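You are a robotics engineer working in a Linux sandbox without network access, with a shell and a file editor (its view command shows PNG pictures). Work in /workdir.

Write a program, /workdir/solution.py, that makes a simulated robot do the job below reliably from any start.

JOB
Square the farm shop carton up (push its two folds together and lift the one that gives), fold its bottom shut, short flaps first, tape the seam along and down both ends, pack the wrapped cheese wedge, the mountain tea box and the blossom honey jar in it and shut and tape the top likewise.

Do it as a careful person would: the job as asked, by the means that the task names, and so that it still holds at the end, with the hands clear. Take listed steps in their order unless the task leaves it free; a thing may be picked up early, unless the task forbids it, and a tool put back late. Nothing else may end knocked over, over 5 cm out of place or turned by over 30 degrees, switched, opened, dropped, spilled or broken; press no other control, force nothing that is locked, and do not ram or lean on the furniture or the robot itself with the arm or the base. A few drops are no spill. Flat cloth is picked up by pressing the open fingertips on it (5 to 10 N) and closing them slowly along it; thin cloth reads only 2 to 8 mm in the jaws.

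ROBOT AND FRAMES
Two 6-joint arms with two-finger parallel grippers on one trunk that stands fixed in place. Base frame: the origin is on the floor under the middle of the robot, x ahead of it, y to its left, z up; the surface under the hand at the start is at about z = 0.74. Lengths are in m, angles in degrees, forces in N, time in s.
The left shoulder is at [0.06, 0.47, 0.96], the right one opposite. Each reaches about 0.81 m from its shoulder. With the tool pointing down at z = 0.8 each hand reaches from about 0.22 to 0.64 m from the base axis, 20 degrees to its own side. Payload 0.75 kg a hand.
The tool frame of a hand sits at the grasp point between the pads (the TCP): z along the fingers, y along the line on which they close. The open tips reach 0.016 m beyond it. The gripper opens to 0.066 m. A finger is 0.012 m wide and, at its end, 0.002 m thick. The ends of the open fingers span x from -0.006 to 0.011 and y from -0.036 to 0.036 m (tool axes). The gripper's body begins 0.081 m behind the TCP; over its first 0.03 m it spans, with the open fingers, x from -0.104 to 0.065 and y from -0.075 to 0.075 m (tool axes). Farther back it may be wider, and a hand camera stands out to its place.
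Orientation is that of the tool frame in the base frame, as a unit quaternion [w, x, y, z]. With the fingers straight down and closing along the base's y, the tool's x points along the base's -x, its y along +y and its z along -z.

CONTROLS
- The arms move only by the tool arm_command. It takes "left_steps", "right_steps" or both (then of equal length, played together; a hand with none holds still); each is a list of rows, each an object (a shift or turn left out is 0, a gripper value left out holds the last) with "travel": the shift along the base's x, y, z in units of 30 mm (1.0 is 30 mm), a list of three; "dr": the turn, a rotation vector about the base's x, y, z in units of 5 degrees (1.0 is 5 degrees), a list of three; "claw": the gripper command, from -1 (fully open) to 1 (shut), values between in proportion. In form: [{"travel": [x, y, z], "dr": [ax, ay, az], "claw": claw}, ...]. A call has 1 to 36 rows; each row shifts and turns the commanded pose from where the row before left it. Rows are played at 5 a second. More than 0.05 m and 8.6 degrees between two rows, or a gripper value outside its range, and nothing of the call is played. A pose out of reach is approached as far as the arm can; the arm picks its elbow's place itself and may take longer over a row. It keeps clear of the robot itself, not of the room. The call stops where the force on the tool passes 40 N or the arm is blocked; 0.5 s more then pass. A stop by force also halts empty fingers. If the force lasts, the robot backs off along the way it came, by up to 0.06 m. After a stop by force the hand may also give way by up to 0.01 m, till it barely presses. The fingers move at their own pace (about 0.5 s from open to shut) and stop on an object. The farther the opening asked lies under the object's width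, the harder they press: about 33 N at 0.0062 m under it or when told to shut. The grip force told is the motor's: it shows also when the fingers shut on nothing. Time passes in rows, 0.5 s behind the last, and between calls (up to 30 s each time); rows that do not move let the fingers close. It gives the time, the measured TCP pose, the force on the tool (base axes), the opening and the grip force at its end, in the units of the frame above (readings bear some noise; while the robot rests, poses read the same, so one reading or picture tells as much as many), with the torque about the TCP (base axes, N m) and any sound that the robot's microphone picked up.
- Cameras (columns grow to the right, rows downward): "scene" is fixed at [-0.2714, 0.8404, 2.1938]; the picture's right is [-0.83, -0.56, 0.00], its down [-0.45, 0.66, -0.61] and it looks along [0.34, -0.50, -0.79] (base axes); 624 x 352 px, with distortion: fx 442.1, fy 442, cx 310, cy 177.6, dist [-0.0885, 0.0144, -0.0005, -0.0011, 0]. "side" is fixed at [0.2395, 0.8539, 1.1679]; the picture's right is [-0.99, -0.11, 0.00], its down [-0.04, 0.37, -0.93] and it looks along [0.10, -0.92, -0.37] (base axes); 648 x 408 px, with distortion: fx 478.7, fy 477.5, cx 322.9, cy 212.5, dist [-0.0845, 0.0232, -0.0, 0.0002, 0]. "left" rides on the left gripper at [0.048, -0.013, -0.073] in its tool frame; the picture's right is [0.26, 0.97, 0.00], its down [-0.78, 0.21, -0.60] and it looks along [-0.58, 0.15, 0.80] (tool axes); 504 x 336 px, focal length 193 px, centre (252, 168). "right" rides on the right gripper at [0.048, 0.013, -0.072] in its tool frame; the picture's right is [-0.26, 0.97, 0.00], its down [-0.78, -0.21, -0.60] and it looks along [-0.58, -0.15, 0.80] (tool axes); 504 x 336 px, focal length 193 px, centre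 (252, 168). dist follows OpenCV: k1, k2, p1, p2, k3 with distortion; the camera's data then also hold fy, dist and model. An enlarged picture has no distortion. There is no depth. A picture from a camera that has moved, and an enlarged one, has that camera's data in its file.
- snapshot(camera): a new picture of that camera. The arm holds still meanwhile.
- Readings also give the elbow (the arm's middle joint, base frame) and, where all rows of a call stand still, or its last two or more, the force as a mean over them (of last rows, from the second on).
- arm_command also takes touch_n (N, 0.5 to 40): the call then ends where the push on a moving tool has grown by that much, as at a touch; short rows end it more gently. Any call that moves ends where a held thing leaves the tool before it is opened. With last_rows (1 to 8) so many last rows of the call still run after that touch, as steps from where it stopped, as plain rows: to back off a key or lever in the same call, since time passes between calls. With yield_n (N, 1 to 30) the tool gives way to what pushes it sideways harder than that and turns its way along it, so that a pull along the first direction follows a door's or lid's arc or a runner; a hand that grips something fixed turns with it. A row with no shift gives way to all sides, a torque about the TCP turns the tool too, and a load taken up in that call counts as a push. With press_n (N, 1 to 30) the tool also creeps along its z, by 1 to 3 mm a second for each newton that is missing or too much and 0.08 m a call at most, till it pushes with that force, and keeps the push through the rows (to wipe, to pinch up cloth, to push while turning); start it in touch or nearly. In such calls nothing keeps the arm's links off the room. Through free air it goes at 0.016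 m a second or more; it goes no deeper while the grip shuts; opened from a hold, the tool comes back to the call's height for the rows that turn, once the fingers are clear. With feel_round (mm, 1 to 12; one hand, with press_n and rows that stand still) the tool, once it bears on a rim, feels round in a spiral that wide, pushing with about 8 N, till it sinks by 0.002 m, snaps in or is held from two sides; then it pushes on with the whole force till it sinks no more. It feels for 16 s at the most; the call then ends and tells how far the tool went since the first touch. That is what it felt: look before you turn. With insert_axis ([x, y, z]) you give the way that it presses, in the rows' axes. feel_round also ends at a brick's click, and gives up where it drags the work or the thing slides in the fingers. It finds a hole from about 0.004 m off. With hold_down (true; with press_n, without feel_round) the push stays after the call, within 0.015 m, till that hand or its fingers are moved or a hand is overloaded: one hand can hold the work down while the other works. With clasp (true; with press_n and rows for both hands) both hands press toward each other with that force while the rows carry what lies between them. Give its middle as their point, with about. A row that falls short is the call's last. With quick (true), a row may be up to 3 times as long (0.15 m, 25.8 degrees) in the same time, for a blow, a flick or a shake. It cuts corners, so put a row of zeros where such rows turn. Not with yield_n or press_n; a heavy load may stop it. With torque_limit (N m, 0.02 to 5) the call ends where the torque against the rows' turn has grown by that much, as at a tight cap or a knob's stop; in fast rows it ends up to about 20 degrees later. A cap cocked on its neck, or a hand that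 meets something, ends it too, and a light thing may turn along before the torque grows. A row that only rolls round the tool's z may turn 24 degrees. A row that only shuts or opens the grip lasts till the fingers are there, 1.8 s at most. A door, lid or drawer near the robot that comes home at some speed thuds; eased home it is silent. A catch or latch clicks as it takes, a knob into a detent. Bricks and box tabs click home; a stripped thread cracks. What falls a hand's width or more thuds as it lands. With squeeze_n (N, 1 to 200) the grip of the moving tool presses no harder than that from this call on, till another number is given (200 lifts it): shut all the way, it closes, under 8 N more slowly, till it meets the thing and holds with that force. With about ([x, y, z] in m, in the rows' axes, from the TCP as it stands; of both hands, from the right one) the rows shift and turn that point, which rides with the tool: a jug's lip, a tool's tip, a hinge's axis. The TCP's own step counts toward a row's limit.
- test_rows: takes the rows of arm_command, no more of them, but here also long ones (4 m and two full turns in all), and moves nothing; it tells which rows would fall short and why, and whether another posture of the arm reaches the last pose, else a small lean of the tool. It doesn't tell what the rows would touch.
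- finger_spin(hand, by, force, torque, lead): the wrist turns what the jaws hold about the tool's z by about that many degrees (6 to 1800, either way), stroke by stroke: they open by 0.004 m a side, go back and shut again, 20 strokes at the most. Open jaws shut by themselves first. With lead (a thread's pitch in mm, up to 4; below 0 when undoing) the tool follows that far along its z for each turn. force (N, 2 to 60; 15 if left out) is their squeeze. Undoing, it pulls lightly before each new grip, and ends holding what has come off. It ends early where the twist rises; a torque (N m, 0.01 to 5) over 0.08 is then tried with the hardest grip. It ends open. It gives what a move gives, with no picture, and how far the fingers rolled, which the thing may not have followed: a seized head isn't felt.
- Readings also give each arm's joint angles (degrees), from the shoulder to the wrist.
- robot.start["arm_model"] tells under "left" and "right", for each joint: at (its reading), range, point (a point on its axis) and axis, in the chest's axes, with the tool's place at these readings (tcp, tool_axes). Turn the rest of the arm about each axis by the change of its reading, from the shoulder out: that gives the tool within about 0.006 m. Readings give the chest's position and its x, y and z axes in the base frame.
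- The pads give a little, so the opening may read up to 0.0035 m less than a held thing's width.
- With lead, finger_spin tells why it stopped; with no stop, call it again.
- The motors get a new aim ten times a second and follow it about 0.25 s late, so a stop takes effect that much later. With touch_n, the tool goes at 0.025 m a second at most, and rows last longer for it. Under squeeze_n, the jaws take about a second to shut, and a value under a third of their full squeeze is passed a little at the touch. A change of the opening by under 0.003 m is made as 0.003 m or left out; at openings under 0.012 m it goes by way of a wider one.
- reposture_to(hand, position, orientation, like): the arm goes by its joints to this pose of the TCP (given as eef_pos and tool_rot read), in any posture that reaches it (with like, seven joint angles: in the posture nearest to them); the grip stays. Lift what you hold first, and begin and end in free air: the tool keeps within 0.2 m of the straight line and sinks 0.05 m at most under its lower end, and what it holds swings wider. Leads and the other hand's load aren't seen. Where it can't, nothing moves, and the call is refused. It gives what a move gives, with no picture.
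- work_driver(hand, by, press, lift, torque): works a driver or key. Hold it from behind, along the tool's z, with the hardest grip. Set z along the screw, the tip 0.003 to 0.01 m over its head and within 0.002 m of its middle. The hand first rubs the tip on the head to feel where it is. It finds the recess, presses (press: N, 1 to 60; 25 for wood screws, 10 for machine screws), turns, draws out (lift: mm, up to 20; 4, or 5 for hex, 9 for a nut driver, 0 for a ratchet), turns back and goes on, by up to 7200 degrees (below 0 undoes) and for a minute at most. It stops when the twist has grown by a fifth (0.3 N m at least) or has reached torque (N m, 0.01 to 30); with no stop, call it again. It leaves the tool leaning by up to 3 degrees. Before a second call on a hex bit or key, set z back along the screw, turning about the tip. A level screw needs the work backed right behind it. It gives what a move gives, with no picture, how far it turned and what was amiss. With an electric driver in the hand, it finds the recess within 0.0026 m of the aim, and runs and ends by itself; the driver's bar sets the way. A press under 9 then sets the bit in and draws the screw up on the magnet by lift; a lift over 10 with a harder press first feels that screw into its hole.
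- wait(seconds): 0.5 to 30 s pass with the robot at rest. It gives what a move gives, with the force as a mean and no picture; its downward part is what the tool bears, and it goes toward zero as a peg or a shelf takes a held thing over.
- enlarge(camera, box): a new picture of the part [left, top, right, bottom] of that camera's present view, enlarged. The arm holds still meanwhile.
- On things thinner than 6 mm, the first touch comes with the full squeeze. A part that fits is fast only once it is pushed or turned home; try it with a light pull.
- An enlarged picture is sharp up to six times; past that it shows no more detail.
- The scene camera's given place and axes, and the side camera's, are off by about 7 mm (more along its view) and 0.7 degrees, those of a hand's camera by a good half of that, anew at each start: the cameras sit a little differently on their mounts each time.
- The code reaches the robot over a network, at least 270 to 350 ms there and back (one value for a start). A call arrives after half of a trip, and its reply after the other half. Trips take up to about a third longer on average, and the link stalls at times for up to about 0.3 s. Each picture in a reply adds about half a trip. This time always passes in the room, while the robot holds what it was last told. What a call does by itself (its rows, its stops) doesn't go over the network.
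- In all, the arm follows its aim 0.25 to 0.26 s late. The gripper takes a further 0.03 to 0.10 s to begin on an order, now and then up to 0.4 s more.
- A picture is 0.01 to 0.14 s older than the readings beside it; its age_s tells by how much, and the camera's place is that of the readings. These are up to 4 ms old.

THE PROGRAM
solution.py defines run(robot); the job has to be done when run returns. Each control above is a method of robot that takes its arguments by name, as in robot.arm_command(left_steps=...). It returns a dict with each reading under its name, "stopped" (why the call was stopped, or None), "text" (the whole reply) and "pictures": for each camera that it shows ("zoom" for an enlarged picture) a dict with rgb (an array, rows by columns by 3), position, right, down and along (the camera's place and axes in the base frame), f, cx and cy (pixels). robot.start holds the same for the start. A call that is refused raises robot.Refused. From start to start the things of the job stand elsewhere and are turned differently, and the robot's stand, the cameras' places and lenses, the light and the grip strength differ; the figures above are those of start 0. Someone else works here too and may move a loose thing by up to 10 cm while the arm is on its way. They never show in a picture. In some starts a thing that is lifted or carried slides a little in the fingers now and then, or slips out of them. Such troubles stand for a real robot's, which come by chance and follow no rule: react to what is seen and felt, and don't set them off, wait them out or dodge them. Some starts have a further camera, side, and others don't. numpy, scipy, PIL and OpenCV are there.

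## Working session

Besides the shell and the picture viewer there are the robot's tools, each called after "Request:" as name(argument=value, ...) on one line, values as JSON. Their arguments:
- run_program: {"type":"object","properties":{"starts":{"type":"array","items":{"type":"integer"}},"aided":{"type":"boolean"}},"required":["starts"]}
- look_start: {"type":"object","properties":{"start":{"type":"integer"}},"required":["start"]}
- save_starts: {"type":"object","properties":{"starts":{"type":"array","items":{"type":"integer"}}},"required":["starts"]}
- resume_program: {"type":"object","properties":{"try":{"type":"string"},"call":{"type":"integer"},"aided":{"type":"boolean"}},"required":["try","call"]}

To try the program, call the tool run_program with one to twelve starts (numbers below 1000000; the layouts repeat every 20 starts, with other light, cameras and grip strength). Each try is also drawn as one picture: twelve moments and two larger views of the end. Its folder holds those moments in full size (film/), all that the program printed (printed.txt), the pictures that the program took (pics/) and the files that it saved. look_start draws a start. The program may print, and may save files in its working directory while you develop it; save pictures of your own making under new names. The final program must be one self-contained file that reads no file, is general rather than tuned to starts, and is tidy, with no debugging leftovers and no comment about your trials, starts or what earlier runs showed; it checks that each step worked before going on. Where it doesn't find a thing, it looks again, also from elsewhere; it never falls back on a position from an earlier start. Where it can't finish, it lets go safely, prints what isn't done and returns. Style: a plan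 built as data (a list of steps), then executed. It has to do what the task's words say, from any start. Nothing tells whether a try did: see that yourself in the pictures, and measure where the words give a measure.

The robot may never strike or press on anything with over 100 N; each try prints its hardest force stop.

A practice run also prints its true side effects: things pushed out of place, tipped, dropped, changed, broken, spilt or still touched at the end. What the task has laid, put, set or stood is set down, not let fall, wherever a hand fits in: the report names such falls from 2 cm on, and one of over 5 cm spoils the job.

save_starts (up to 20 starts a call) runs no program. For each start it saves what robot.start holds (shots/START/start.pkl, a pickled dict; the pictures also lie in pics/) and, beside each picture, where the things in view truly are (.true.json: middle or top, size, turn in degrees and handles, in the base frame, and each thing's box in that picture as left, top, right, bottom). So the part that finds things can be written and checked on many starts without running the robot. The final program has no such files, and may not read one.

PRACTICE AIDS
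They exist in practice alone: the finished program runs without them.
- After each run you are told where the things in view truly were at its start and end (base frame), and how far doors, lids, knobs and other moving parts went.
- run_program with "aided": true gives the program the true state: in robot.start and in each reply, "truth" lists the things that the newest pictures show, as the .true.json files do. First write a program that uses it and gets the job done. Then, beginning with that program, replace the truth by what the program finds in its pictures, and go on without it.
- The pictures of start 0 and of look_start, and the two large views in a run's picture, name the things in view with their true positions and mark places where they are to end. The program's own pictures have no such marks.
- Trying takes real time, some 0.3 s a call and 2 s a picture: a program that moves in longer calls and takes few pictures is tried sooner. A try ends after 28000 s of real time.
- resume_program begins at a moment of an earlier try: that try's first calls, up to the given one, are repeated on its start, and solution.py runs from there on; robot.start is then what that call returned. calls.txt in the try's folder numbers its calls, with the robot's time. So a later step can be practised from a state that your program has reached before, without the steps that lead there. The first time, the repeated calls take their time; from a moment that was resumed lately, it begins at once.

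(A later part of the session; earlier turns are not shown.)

```bash
cd /workdir; cat src/d3_carton.py src/d4_flaps.py src/e_plan.py
```

```text
# ---------------------------------------------------------------------------------------------
# Steps: squaring the carton and turning it
# ---------------------------------------------------------------------------------------------

END, FLANK = 0.113, 0.078               # from the squared carton's middle to its walls' outer faces


def centre_carton(job):
    """Slides the flat carton between the arms with the fingertips on its top."""
    rig = job.rig

    def pins(place, lift):
        return {side: table_frame(place) @ tips_at((0.02, along, 0.011 + lift),
                                                   rz(-place[2]) @ leaning(-55 * SIDES[side], 18, -20 * SIDES[side]),
                                                   opening=0) for side, along in holds.items()}

    job.places.pop(FLAT_CARTON, None)
    depth = 0.002
    for _ in range(7):
        place = job.lying[:3]
        if norm((place - SQUARING_PLACE)[:2]) < 0.012 and abs(place[2]) < 4 or job.lying[3] > 15:
            return
        holds = {"left": 0.12, "right": -0.1}
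        if not reachable("left", pins(place, 0)["left"], pins(place, 0.05)["left"]):
            holds = {"right": 0.12}
        rig.travel({**PARK, **pins(place, 0.05)}, above=CARRYING)
        rig.move(pins(place, 0.012), rest=2)
        path = [place + (SQUARING_PLACE - place) * (min(2 * share, 1), share, share) for share in np.linspace(0, 1, 7)]
        pressed = [{side: pose.but(push=Z * -4) for side, pose in pins(stop, -depth).items()} for stop in path]
        if not rig.move(*pressed, step=0.008, rest=2, free=0, must=False):
            depth -= 0.006
        rig.move({side: rig[side].aim.but(push=np.zeros(3)) + Z * 0.05 for side in holds}, step=0.015, free=0)
        measure_lying(job)
        if norm(job.lying[:2] - place[:2]) < 0.006:
            depth += 0.003
    raise Failed("the flat carton could not be brought between the arms")


def square_carton(job):
    """Pushes the folds together and lifts the right one, which gives. The walls are bent well past
    square, since they spring back."""
    rig = job.rig

    def stop(out, height, lean=24):
        return frame @ tips_at((0, LENGTH + out, height), leaning(-90, lean, 90), vec(0.008, 0, 0.016), opening=WIDE)

    def lifter(y, height):
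        return frame @ tips_at((0, y, height), leaning(90, 12, 0), vec(0.0025, -WIDE / 2, 0.016), opening=WIDE)

    def arc(angle, out=0.0):
        lead = np.interp(angle, (10, 30, 60, 90, 104), (0.028, 0.008, 0.004, -0.003, -0.006))
        drop = np.interp(angle, (10, 45, 104), (0, 0.012, 0.006))
        return lifter(lead - (WIDTH + out) * cos(angle), 0.003 - drop + (WIDTH + out) * sin(angle))

    def presser(angle, lift, press=4, opening=0.03):
        """The fingertips on the upper wall, since the rear one would wedge in the closing fold."""
        lean = np.interp(angle, (106, 130), (-6, 10))
        point = (0, WIDE - opening / 2 - WIDTH * cos(angle),
                 2 * BOARD + WIDTH * sin(angle) + abs(sin(lean)) * opening / 2 + lift)
        return {"right": frame @ tips_at(point, leaning(90, lean, 0), opening=opening, push=Z * -press)}

    def both(angle):
        return {"left": stop(0.006, np.interp(angle, (20, 60), (0.0005, 0.007)), np.interp(angle, (20, 80), (24, 38))),
                "right": arc(angle)}

    for attempt in range(4):
        corner = job.lying[3]
        frame = table_frame(job.lying) @ Pose(Y * (WIDTH * cos(corner) - LENGTH) / 2, np.eye(3))
        if corner < 15:
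            rig.travel({"left": stop(0.006, 0.06), "right": lifter(-WIDTH - 0.015, 0.06)}, above=CARRYING)
            rig.move({"left": stop(0.006, 0.02), "right": lifter(-WIDTH - 0.01, 0.02)}, rest=2)
            rig.move({"left": stop(0.006, 0.01), "right": lifter(-WIDTH - 0.01, 0.008)}, step=0.005, rest=2)
            rig.move({"left": stop(0.006, 0.0005)}, step=0.005, free=0)
            push = 0.04 + 0.005 * attempt
            rig.move({"right": lifter(push - WIDTH, 0.008)}, step=0.006, rest=1, free=0)
            rig.move({"right": lifter(push - WIDTH, 0.03)}, step=0.005, rest=1, free=0)
            corner = 10
        else:
            rig.travel({"left": stop(0.05, 0.1), "right": arc(corner, 0.04) + frame.R @ Y * -0.02}, above=0.95)
            rig.move({"left": stop(0.015, 0.008), "right": arc(corner) + frame.R @ Y * -0.02}, step=0.015, rest=2)
            frame = table_frame(SQUARING_PLACE + Y * (WIDTH - LENGTH) / 2)
            rig.move({"left": stop(0.006, 0.008), "right": arc(corner) + Y * -0.01}, step=0.008, free=0)
        rig.move(*(both(angle) for angle in np.r_[corner + 10:100:10, 104]), step=0.01, free=0)
        rig.move(*(presser(104, -0.004, opening=opening) for opening in np.linspace(WIDE, 0.03, 7)), swing=3, free=0)
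        rig.move({"left": stop(0.02, 0.015, 38), **presser(106, -0.004)}, {"left": stop(0.14, 0.08)}, free=0)
        rig.move(*(presser(angle, -0.004) for angle in (115, 125, 137)), step=0.008, rest=8, free=0)
        rig.move(*(presser(angle, lift, 0) for angle, lift in ((125, 0.002), (110, 0.006), (95, 0.015), (90, 0.05))),
                 step=0.008, free=0)
        measure_lying(job)
        if job.lying[3] > 80:
            return
    raise Failed("the carton would not open out")


def clasp(middle, yaw, half, roll, offset, tilt=0, twists=(0, 0), force=0):
    """Both hands' poses with their open fingertips on two opposite walls, half apart from the
    middle and rolled about the line between them. Twisted against each other about that line,
    the hands do not let the carton swivel on one fingertip of each."""
    frame = Pose(middle, rz(yaw) @ ry(-roll))
    spot = TIP - X * 0.0055 * np.clip(tilt / 6, -1, 1)
    return {side: frame @ tips_at(offset + s * half * Y, ry(twist) @ np.array([Z, -s * X, -s * Y]).T @ ry(tilt), spot,
                                  opening=WIDE, push=rz(yaw) @ Y * -s * force)
            for (side, s), twist in zip(SIDES.items(), twists)}


def stand_bottom_up(job):
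    """Clasps the lying carton by its short walls and stands it on its top flaps."""
    if job.carton:
        measure_carton(job)
        return
    rig, middle, yaw = job.rig, lying_frame(*job.lying).p, job.lying[2]
    goal, tight = vec(0.39, -0.05, BOTTOM_UP), END - 0.009

    def hands(middle, yaw, half, roll):
        return clasp(middle, yaw, half, roll, vec(0.016, 0, 0.02))

    rig.travel(hands(middle + Z * 0.07, yaw, END + 0.06, 90), above=0.88)
    rig.move(hands(middle, yaw, END + 0.05, 90), hands(middle, yaw, END + 0.012, 90), rest=2)
    rig.move(hands(middle, yaw, END + 0.005, 90), step=0.005, rest=1)
    rig.move(hands(middle, yaw, tight, 90), step=0.004, rest=2, free=0)
    rig.move(hands(middle + Z * 0.03, yaw, tight, 90),
             *(hands(goal + Z * 0.0435, 0, tight, roll) for roll in range(90, -1, -10)), step=0.015, swing=6, free=0)
    rig.move(hands(goal, 0, tight, 0), hands(goal, 0, END + 0.01, 0), step=0.005, rest=1, free=0)
    rig.move(hands(goal + Z * 0.03, 0, END + 0.07, 0), step=0.015)
    job.carton = Pose(goal, rz(90))
    measure_carton(job)


def turn_to_work_place(job):
    """Pinches the near long flap and turns the carton till its seam points away from the robot."""
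    rig = job.rig
    pinch = Pose(vec(0, FLANK - BOARD / 2, LONG_HINGE + 0.02), rz(180) @ DOWN, 0.04)
    start = np.r_[job.carton.p[:2], 120 + wrap(heading(job.carton.R[:, 0]) - 120, 180)]
    goal = WORK_PLACE + Z * (WORK_YAW + 180)
    path = [table_frame(start + (goal - start) * share) @ (pinch + Z * (BOTTOM_UP - TABLE))
            for share in np.linspace(0, 1, 9)]
    rig.travel({"right": path[0] + Z * 0.09}, above=ALOFT)
    rig.move({"right": path[0]}, step=0.02, rest=2)
    if rig.grip("right", 0, 15) > 0.008:
        raise Failed("the carton's flap is not between the fingers")
    rig.move(*({"right": pose.but(opening=None)} for pose in path[1:]), swing=5, rest=2, free=0)
    rig.grip("right", 0.03)
    rig.move({"right": raised("right", path[-1].but(opening=None), ALOFT)}, step=0.02)
    job.carton = Pose(WORK_PLACE + Z * BOTTOM_UP, rz(WORK_YAW))
    measure_carton(job, (0, 95, 0, 95))


def place_carton(job):
    """If the standing carton has strayed from the work place, slides it back by its long walls."""
    def hands(share, gap, lift=0.0, force=0):
        middle = start.p + (WORK_PLACE - start.p) * (share, share, 0) + Z * lift
        return clasp(middle, yaw + (WORK_YAW - yaw) * share, FLANK + gap, 180, Z * 0.005, 40, (0, 33), force)

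    rig = job.rig
    for _ in range(3):
        start, yaw = job.carton, heading(job.carton.R[:, 0])
        if norm((start.p - WORK_PLACE)[:2]) < 0.028 and abs(yaw - WORK_YAW) < 10:
            return
        rig.travel(hands(0, 0.075, 0.06), above=start.p[2] + 0.14)
        rig.move(hands(0, 0.04), hands(0, 0.01), step=0.02, rest=2)
        rig.move(*(hands(share, -0.003, force=8) for share in np.linspace(0, 1, 6)), hands(1, 0.012),
                 step=0.006, swing=3, free=0)
        rig.move(hands(1, 0.04), hands(1, 0.075, 0.06), step=0.02)
        job.carton = Pose(WORK_PLACE + Z * start.p[2], rz(WORK_YAW))
        measure_carton(job)
    raise Failed("the carton could not be brought back to the work place")


def turning_frame(x, y, yaw, roll):
    """The carton's frame as it rests on its top flaps, on an end or on its bottom."""
    return Pose(vec(x, y, np.interp(roll, (0, 90, 180), (BOTTOM_UP, TABLE + END, UPRIGHT))), rz(yaw) @ ry(-roll))


def measure_turning(job):
    """The half-taped carton's place, and by how much it has been turned over: as far as intended,
    or half way."""
    guesses = [np.r_[job.carton.p[:2], heading(job.carton.R[:, 0]), roll]
               for roll in (0 if job.carton.p[2] > UPRIGHT else 180, 90)]
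    *place, roll = fit_carton(watch(job.rig), lambda values: carton_parts(turning_frame(*values), 90, [90] * 4),
                              guesses, (0.03, 0.03, 10, 0.1))
    return *place, round(roll)


def turn_over(job, x, y, yaw, start):
    """Clasps the carton by its long walls, about its centre of mass, and turns it onto its bottom."""
    rig, middle = job.rig, turning_frame(x, y, yaw, start).p
    air, goal = vec(0.37, -0.05, 0.935), WORK_PLACE + Z * (UPRIGHT + 0.002)

    def hands(middle, yaw, gap, roll, tilt, force=0):
        return clasp(middle, yaw, FLANK + gap, roll, Z * -0.011, tilt, (-12, 33), force)

    def held(middle, yaw, roll, tilt):
        return hands(middle, yaw, -0.001, roll, tilt, 9)

    tilt = -16 * cos(start)
    rig.travel(hands(middle + Z * 0.06, yaw, 0.05, start, tilt * 1.25), above=0.9)
    rig.move(hands(middle, yaw, 0.03, start, tilt), hands(middle, yaw, 0.01, start, tilt), rest=2)
    rig.move(hands(middle, yaw, 0.004, start, tilt), step=0.005, rest=1)
    rig.move(held(middle, yaw, start, tilt), step=0.001, rest=2, free=0)
    rig.move(held(middle + Z * 0.03, yaw, start, tilt * 0.7), *(held(air, 0, roll, 0) for roll in range(start, 181, 10)),
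             held(goal + Z * 0.06, WORK_YAW, 180, 18), held(goal + Z * 0.02, WORK_YAW, 180, 18),
             step=0.015, swing=5, free=0)
    job.carton, job.flaps = Pose(WORK_PLACE + Z * UPRIGHT, rz(WORK_YAW)), (0, 0, 0, 0)
    rig.move(held(goal, WORK_YAW, 180, 18), hands(goal, WORK_YAW, 0.012, 180, 18), step=0.004, free=0)
    rig.move(hands(goal + Z * 0.03, WORK_YAW, 0.042, 180, 20), hands(goal + Z * 0.16, WORK_YAW, 0.052, 160, 10),
             step=0.02)


def turn_upright(job):
    for _ in range(4):
        x, y, yaw, roll = measure_turning(job)
        if roll == 180:
            job.carton = Pose(vec(x, y, UPRIGHT), rz(yaw))
            return
        turn_over(job, x, y, yaw, roll)
    raise Failed("the carton would not turn over")


# ---------------------------------------------------------------------------------------------
# Steps: the flaps, and packing
# ---------------------------------------------------------------------------------------------

# The fingertips' way over a short flap: inward from its wall, up from its hinge, and their lean.
# The flaps spring back by over a third, so they are pushed far down into the carton.
BOTTOM_TUCK = [(-0.04, 0.08, 30), (-0.012, 0.06, 30), (0.012, 0.058, 30), (0.03, 0.052, 30), (0.05, 0.025, 25),
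               (0.052, 0.003, 20), (0.043, -0.024, 15), (0.03, -0.038, 8), (0.02, -0.04, 0), (0.014, -0.04, -6)]
TOP_TUCK = [(-0.025, 0.11, 30), (-0.018, 0.06, 28), (0.01, 0.058, 25), (0.03, 0.052, 22), (0.05, 0.025, 18),
            (0.052, 0.003, 14), (0.046, -0.018, 10), (0.04, -0.03, 8), (0.032, -0.036, 6), (0.028, -0.039, 6)]

# A long flap's angle, and for each hand the distance from the hinge, the lean across the seam,
# the place along the seam and the lean along it.
CLOSING = vec((-60, 0.06, 35, 0, 0, 0.06, 45, 0, 0),
              (25, 0.064, 35, 0, 0, 0.064, 35, 0, 0),
              (60, 0.058, 35, 0, 0, 0.055, 38, 0, 0),
              (75, 0.056, 33, -0.02, 10, 0.05, 40, 0.02, 0),
              (90, 0.052, 25, -0.045, 20, 0.05, 40, 0.045, 0))
STRADDLE = 0.05                 # the left hand's opening, with a fingertip on either long flap


def fold_short_flaps(job, way, ends, hand):
    """Folds both short flaps at once, so that their pushes cancel, and lets the creases set."""
    def hands(inward, up, lean):
        return {side: job.carton @ tips_at((end * (END - inward), 0, SHORT_HINGE + up), hand(end, lean), opening=0)
                for side, end in ends.items()}

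    rig = job.rig
    rig.travel(hands(*way[0]), above=job.carton.p[2] + LONG_HINGE + FLAP + 0.015)
    rig.move(hands(*way[1]), rest=2)
    rig.move(*(hands(*stop) for stop in way[2:]), step=0.006, rest=2, free=0)
    rig.wait(15)
    depth = max(rig[side].pose.place(TIP)[2] for side in SIDES) - job.carton.p[2] - SHORT_HINGE
    rig.move(*(hands(*stop) for stop in way[-2:4:-1]), hands(0.045, 0.04, way[4][2]), hands(0.02, 0.1, 28),
             step=0.012, free=0)
    if depth > -0.012:
        raise Failed("the short flaps would not go down")


def fold_bottom_short_flaps(job):
    fold_short_flaps(job, BOTTOM_TUCK, {"left": 1, "right": -1}, lambda end, lean: leaning(90 + 90 * end, lean, -90))
    measure_carton(job, (0, 95, 0, 95))


def fold_top_short_flaps(job):
    place_carton(job)
    fold_short_flaps(job, TOP_TUCK, {"left": -1, "right": 1}, lambda end, lean: leaning(90 * end, lean, 90 - 90 * end))
    measure_carton(job, (job.flaps[0], 80, job.flaps[2], 80))


def by_long_flap(side, angle, radius, face=1):
    """Where fingertips touch a long flap's outer face, or its inner one, in the carton's frame."""
    return vec(0, SIDES[side] * (FLANK - BOARD / 2 - radius * sin(angle) + face * 0.005 * cos(angle)),
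               LONG_HINGE + radius * cos(angle) + face * 0.003 * sin(angle))


def closing(job, side, angle, aside=0.0):
    """The pose in which a hand has pushed its long flap to an angle, at least so far along the seam."""
    columns = CLOSING.T[1:5] if side == "left" else CLOSING.T[5:]
    radius, lean, along, slant = (np.interp(angle, CLOSING[:, 0], column) for column in columns)
    point = by_long_flap(side, angle, radius) - X * SIDES[side] * max(abs(along), aside)
    if side == "left":
        return job.carton @ tips_at(point, rx(-lean) @ leaning(0, slant, 0), TIP + Y * STRADDLE / 2, opening=STRADDLE)
    return job.carton @ tips_at(point, leaning(90, lean, 90), opening=0)


def take_over_flaps(job):
    """The left hand sets a fingertip on each long flap, which frees the right hand."""
    def straddle(lean, along, slant, press):
        return job.carton @ tips_at((along, STRADDLE / 2, LONG_HINGE), rx(-lean) @ leaning(0, slant, 0),
                                    TIP + Y * STRADDLE / 2 - X * 0.0055, push=Z * -press)

    rig, right = job.rig, closing(job, "right", 90, 0.06)
    rig.move({"left": straddle(12, -0.06, 25, 2), "right": right}, {"left": straddle(0, -0.07, 35, 10)},
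             step=0.006, swing=4, rest=2, free=0)
    rig.move({"right": right + Z * 0.02}, {"right": right.back(0.09) + Z * 0.03}, step=0.02)
    if rig["left"].lag[2] > 0.014:
        raise Failed("the long flaps would not shut")
    measure_carton(job, (90, 90, 90, 90), sides=["right"])


def fold_both_long_flaps(job):
    """Folds both long flaps at once, so that their pushes cancel."""
    rig = job.rig
    start = {side: closing(job, side, min(job.flaps[1 + s], 0) - 14) for side, s in SIDES.items()}
    rig.travel({side: pose.back(0.05) for side, pose in start.items()}, above=ALOFT)
    rig.move(start, step=0.015, rest=2)
    rig.move(*({side: closing(job, side, angle) for side in SIDES} for angle in (10, 25, 45, 60, 75, 90)),
             step=0.006, swing=4, rest=1, free=0)
    take_over_flaps(job)


def fold_top_long_flaps(job):
    """The goods keep the top's short flaps from taking a full set, so the left hand holds them
    down till the right long flap covers them; then it folds its own."""
    def holder(height, lean):
        return job.carton @ tips_at((0, 0.035, LONG_HINGE + height), leaning(-90, lean, 90), opening=WIDE)

    def sweep(side, first, last, aside=0.0):
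        angles = np.linspace(first, last, int(abs(last - first) / 15) + 2)
        rig.move(*({side: closing(job, side, angle, aside)} for angle in angles), step=0.006, swing=4, rest=1, free=0)

    if job.flaps[2] > 35:
        fold_both_long_flaps(job)
        return
    rig = job.rig
    start = {side: min(job.flaps[1 + s], 0) - 17 for side, s in SIDES.items()}
    rig.travel({"left": holder(0.09, 12), "right": closing(job, "right", start["right"]).back(0.06)}, above=0.93)
    rig.move({"left": holder(0.03, 8), "right": closing(job, "right", start["right"])}, step=0.015, rest=2)
    rig.move({"left": holder(-0.033, 8)}, step=0.006, rest=1, free=0)
    sweep("right", start["right"], 56)
    rig.move({"left": holder(0.02, 10)}, {"left": holder(0.1, 20) + job.carton.R @ Y * 0.03}, step=0.012, free=0)
    rig.travel({"left": closing(job, "left", start["left"], 0.04).back(0.06)}, above=0.93)
    sweep("right", 56, 90)
    rig.move({"left": closing(job, "left", start["left"], 0.04)}, step=0.015, rest=2)
    sweep("left", start["left"], 90, 0.04)
    take_over_flaps(job)


def spread_long_flaps(job):
    """Bends the top's long flaps outward, to let a hand into the carton."""
    def hands(angle, radius):
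        return {side: job.carton @ tips_at(by_long_flap(side, angle, radius, -1), leaning(-90 * s, 15, 90 * s),
                                           opening=WIDE) for side, s in SIDES.items()}

    rig = job.rig
    for _ in range(2):
        place_carton(job)
        inward = max(job.flaps[0], job.flaps[2], 0)
        rig.travel(hands(inward + 5, 0.11), above=0.94)
        rig.move(hands(inward + 10, 0.1), hands(inward + 15, 0.06), rest=2)
        rig.move(*(hands(angle, 0.055) for angle in (-10, -30, -50, -65, -75)), step=0.006, rest=4, free=0)
        rig.move(*(hands(angle, 0.055) for angle in (-50, -30, -5)), hands(-5, 0.12), step=0.012, free=0)
        measure_carton(job, (-33, 0, -33, 0))
        if max(job.flaps[0], job.flaps[2]) < -15:
            return
    raise Failed("the top's long flaps would not stay spread")


def is_packed(job, thing):
    """Whether more of a thing's colour shows in the carton than before it was first fetched."""
    views = measure_carton(job)
    opening = job.carton.place(block([-LENGTH / 2, LENGTH / 2], [-WIDTH / 2, WIDTH / 2], [LONG_HINGE]))
    pixels = sum((view.evidence(thing.parts[0][0])[view.cover([opening])] > 0).sum() for view in views)
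    return pixels > job.colour_inside.setdefault(thing, pixels) + 200


def pack(job, thing, along, roll):
    """Sets one of the goods down across the carton. Near its ends the hand rolls to clear the flaps."""
    rig = job.rig
    if is_packed(job, thing):
        return
    place_carton(job)
    if thing not in job.places:
        find(job, thing)
    for _ in range(5):
        set_aside(job, [thing])
        grip = packing_grip(job, thing, job.places[thing])
        if lift_good(job, "left", thing, grip):
            break
    else:
        raise Failed(f"the {thing.name} could not be picked up")
    rig.move({"left": raised("left", rig["left"].aim, headroom(job))})
    floor = vec(along, -0.003, BOARD * 2 - LONG_HINGE)
    across = rz(-90 - heading(-grip.R[:, 0]))
    lowered = Pose(floor + Z * thing.room[1] * abs(sin(roll)), ry(-roll) @ across)

    def hand(height):
        way = vec(-along * np.clip(height * 2.7, 0, 0.42), 0, height)
        return raised("left", job.carton @ (lowered + way) @ in_hand.inverted, 0)

    in_hand = job.held.pose
    rig.travel({"left": hand(0.18)}, above=0.95)
    measure_held(job)
    in_hand = job.held.pose
    if norm(turn_of(in_hand.R @ grip.R)) > 15:
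        raise Failed(f"the {thing.name} has turned in the fingers")
    rig.move({"left": hand(0.08)}, {"left": hand(0.02)}, step=0.012, rest=1)
    rig.move({"left": hand(0)}, step=0.005, rest=2, free=0)
    let_go(job)
    rig.move({"left": hand(0.015).back(0.02)}, {"left": hand(0.08)}, {"left": hand(0.18)}, step=0.015, free=0)
    if not is_packed(job, thing):
        raise Failed(f"the {thing.name} is not in the carton")


# ---------------------------------------------------------------------------------------------
# The plan
# ---------------------------------------------------------------------------------------------

@dataclass
class Step:
    name: str
    action: callable
    back: int = 0               # after a failure, the work is taken up so many steps earlier


def shutting(end, fold_long_flaps):
    return [Step("have the carton at the work place", place_carton),
            Step(f"fold the {end}'s long flaps", fold_long_flaps, back=1),
            Step("take the tape gun", take_gun, back=2),
            Step(f"tape the {end}'s far end", tape_far_end, back=3),
            Step(f"tape the {end}'s seam and near end", tape_near_end, back=4),
            Step("put the tape gun back", return_gun, back=-1),
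            Step("check the tape gun's place", check_gun),
            Step(f"check the {end}'s tape", check_tape, back=7)]


PLAN = [
    Step("find the flat carton and calibrate the arms", calibrate_arms),
    Step("set the goods aside", make_room),
    Step("slide the flat carton between the arms", centre_carton),
    Step("square the carton up", square_carton, back=1),
    Step("stand it bottom up", stand_bottom_up),
    Step("fold the bottom's short flaps", fold_bottom_short_flaps),
    Step("turn the seam toward the robot", turn_to_work_place),
    *shutting("bottom", fold_both_long_flaps),
    Step("turn the carton upright", turn_upright),
    Step("spread the top's long flaps", spread_long_flaps),
    Step("pack the cheese wedge", partial(pack, thing=CHEESE, along=0.062, roll=20)),
    Step("pack the tea box", partial(pack, thing=TEA, along=-0.062, roll=-20)),
    Step("pack the honey jar", partial(pack, thing=JAR, along=0, roll=0)),
    Step("fold the top's short flaps", fold_top_short_flaps),
    *shutting("top", fold_top_long_flaps)]
TRIES = 3                       # of any one step


def make_safe(job):
    """Lifts the hands clear, and puts back what one of them still holds."""
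    rig, held = job.rig, job.held
    if held and rig[held.side].opening < held.thing.grip_width / 2:
        let_go(job)
    for side, arm in rig.arms.items():
        if not (job.held and held.side == side):
            rig.grip(side, max(arm.opening, 0.02))
    drawn = {side: arm.aim.but(opening=None, push=np.zeros(3)).back(0.03) for side, arm in rig.arms.items()}
    rig.move(drawn, {side: raised(side, pose + Z * 0.08, 0.96) for side, pose in drawn.items()}, step=0.012, free=0)
    if job.held:
        rig.travel({side: PARK[side] for side in SIDES if side != held.side}, above=ALOFT)
        if held.thing is GUN:
            return_gun(job)
        else:
            set_down(job, held.taken_from)
    rig.travel(PARK, above=ALOFT)


def run(robot):
    job, number, failures = Job(robot), 0, [0] * len(PLAN)
    while number < len(PLAN):
        step = PLAN[number]
        try:
            step.action(job)
            number += 1
            continue
        except Failed as failure:
            print(f"Could not {step.name}: {failure}.")
        failures[number] += 1
        for _ in range(TRIES):
            try:
                make_safe(job)
                look_again(job)
                break
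            except Failed as failure:
                print(f"Could not clear the hands and look again: {failure}.")
        if job.held or failures[number] == TRIES:
            print("Not done: " + "; ".join(step.name for step in PLAN[number:]) + ".")
            return
        number -= step.back
    print("The carton is packed and taped.")
```

```bash
cd /workdir; cat t38.py | head -60; cat tp.sh; cat build.py; grep -n "def \|measure_gun\|fit_held" dry2.py | head -50
```

```text
from t37 import *
import itertools
g=load('087_start4')[0]; r=g['L']; cam=S.Pose(*r['camera']); X,Y,Z=np.eye(3); vec=S.vec
roll=np.r_[S.drum(0,0,.0538,[.004,.054],12),STRIP]
def gun(al,h,p,lean): return S.Pose(vec(al,0,S.FLAP_TOP+h),S.rx(lean)@S.ry(p)@S.rx(90))@S.Pose(-S.ROLLER,np.eye(3))
G=[gun(-.07,.012,38,15),gun(-.11,.012,35,15),gun(-.125,-.016,15,0),gun(-.125,-.045,24,0),gun(-.125,-.045,38,0)]
def hidden(T,op,P):
    L=T.inverted.place(P); c=cam.p; out=np.zeros(len(P),bool)
    for s in np.linspace(.02,.4,40):
        q=c+(L-c)*s; k=(0.018-q[:,2])/.063; ay=np.abs(q[:,1])-op/2
        out|=(k>0)&(k<1.6)&(q[:,0]>-.006-.022*np.minimum(k,1))&(q[:,0]<.011+.017*np.minimum(k,1))&(ay>-.003)&(ay<.005+.024*np.minimum(k,1))
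    l=(L-c)@cam.R; u=193*l[:,:2]/np.maximum(l[:,2:],1e-3)
    return out|(np.abs(u[:,0])>245)|(np.abs(u[:,1])>162)
res=[]
for al,y,hd,tilt,yaw,op in itertools.product((.01,.025,.04),(.005,.015,.025),range(-90,-136,-7),(25,30,35,40,45,50),range(150,240,7),(.066,)):
    R=S.leaning(hd,tilt,yaw); spot=S.TIP+Y*op/2*(1 if R[2,1]<0 else -1)
    T=S.tips_at(vec(al,y,S.FLAP_TOP),R,spot); P=T.place(np.r_[S.HAND_POINTS[8:],S.HAND_CAMERA,S.HAND_CAMERA+(0,0,.012)])
    if P[:,2].min()<S.FLAP_TOP+.012: continue
    if not all(S.reachable('left',S.Pose(S.WORK_PLACE+Z*h+d,S.rz(-18))@T) for h in(S.UPRIGHT,S.BOTTOM_UP) for d in(vec(.015,-.015,0),vec(-.02,0,0))): continue
    vis=[1-hidden(T,op,k.place(roll)).mean() for k in G]
    res.append((np.mean(vis)+min(vis),al,y,hd,tilt,yaw,op,np.round(vis,2),round(P[:,0].min(),3),round(abs(R[2,1])*op,3)))
res.sort(key=lambda r:-r[0])
for al in(.01,.025,.04):
  for y in(.005,.015,.025):
    for x in [r for r in res if r[1]==al and r[2]==y][:2]: print(*x[1:])
#!/bin/bash
# tp.sh RUN_start FROM TO : log without move lines
W=${W:-130} ./lg.sh $1 ${2:-7} ${3:-30} "TEXT None\|search\|^ c[0-9]* [lr] " 
"""python3 build.py [final] [extra files...] [@RUN:STEP]"""
import sys,glob,pickle
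args=sys.argv[1:]
src=''.join(open(f).read() for f in sorted(glob.glob('src/[a-e]*_*.py'))).rstrip()+'\n'
if 'final' not in args:
    for a in args:
        if a[0]=='@':
            r,k=a[1:].split(':'); d=glob.glob(f'runs/{r}*')[0]; h=pickle.load(open(d+'/state.pkl','rb')); k=int(k)
            src+='RESUME=%r\n'%((k,)+h[k],); print('resume',d.split('/')[1],'call',h[k][0])
        elif '=' in a: src+=a+'\n'
    src+=open('src/z_dev.py').read()
    for a in args:
        if a.endswith('.py'): src+='\n'+open(a).read()
open('solution.py','w').write(src)
4:def things(s):
11:def dry(st):
17:    def search(views,th,known=None):
24:    def slide(job,th):
28:    S.measure_held=S.measure_gun=lambda job:None; S.overlap=lambda *a:1; S.sample=lambda im,p:np.zeros(p.shape[:-1]); cnt=__import__('itertools').count()
30:    def pick(job,side,th,*a): width[0]=th.grip_width; S.say('   pick',side,th.name,job.places[th]); r=pu(job,side,th,*a); width[0]=0.003; return r
33:    def find(job,*th):
41:        def __init__(s):
44:        def arm_command(s,**k):
63:        def wait(s,**k): return dict(s.r,text='')
```

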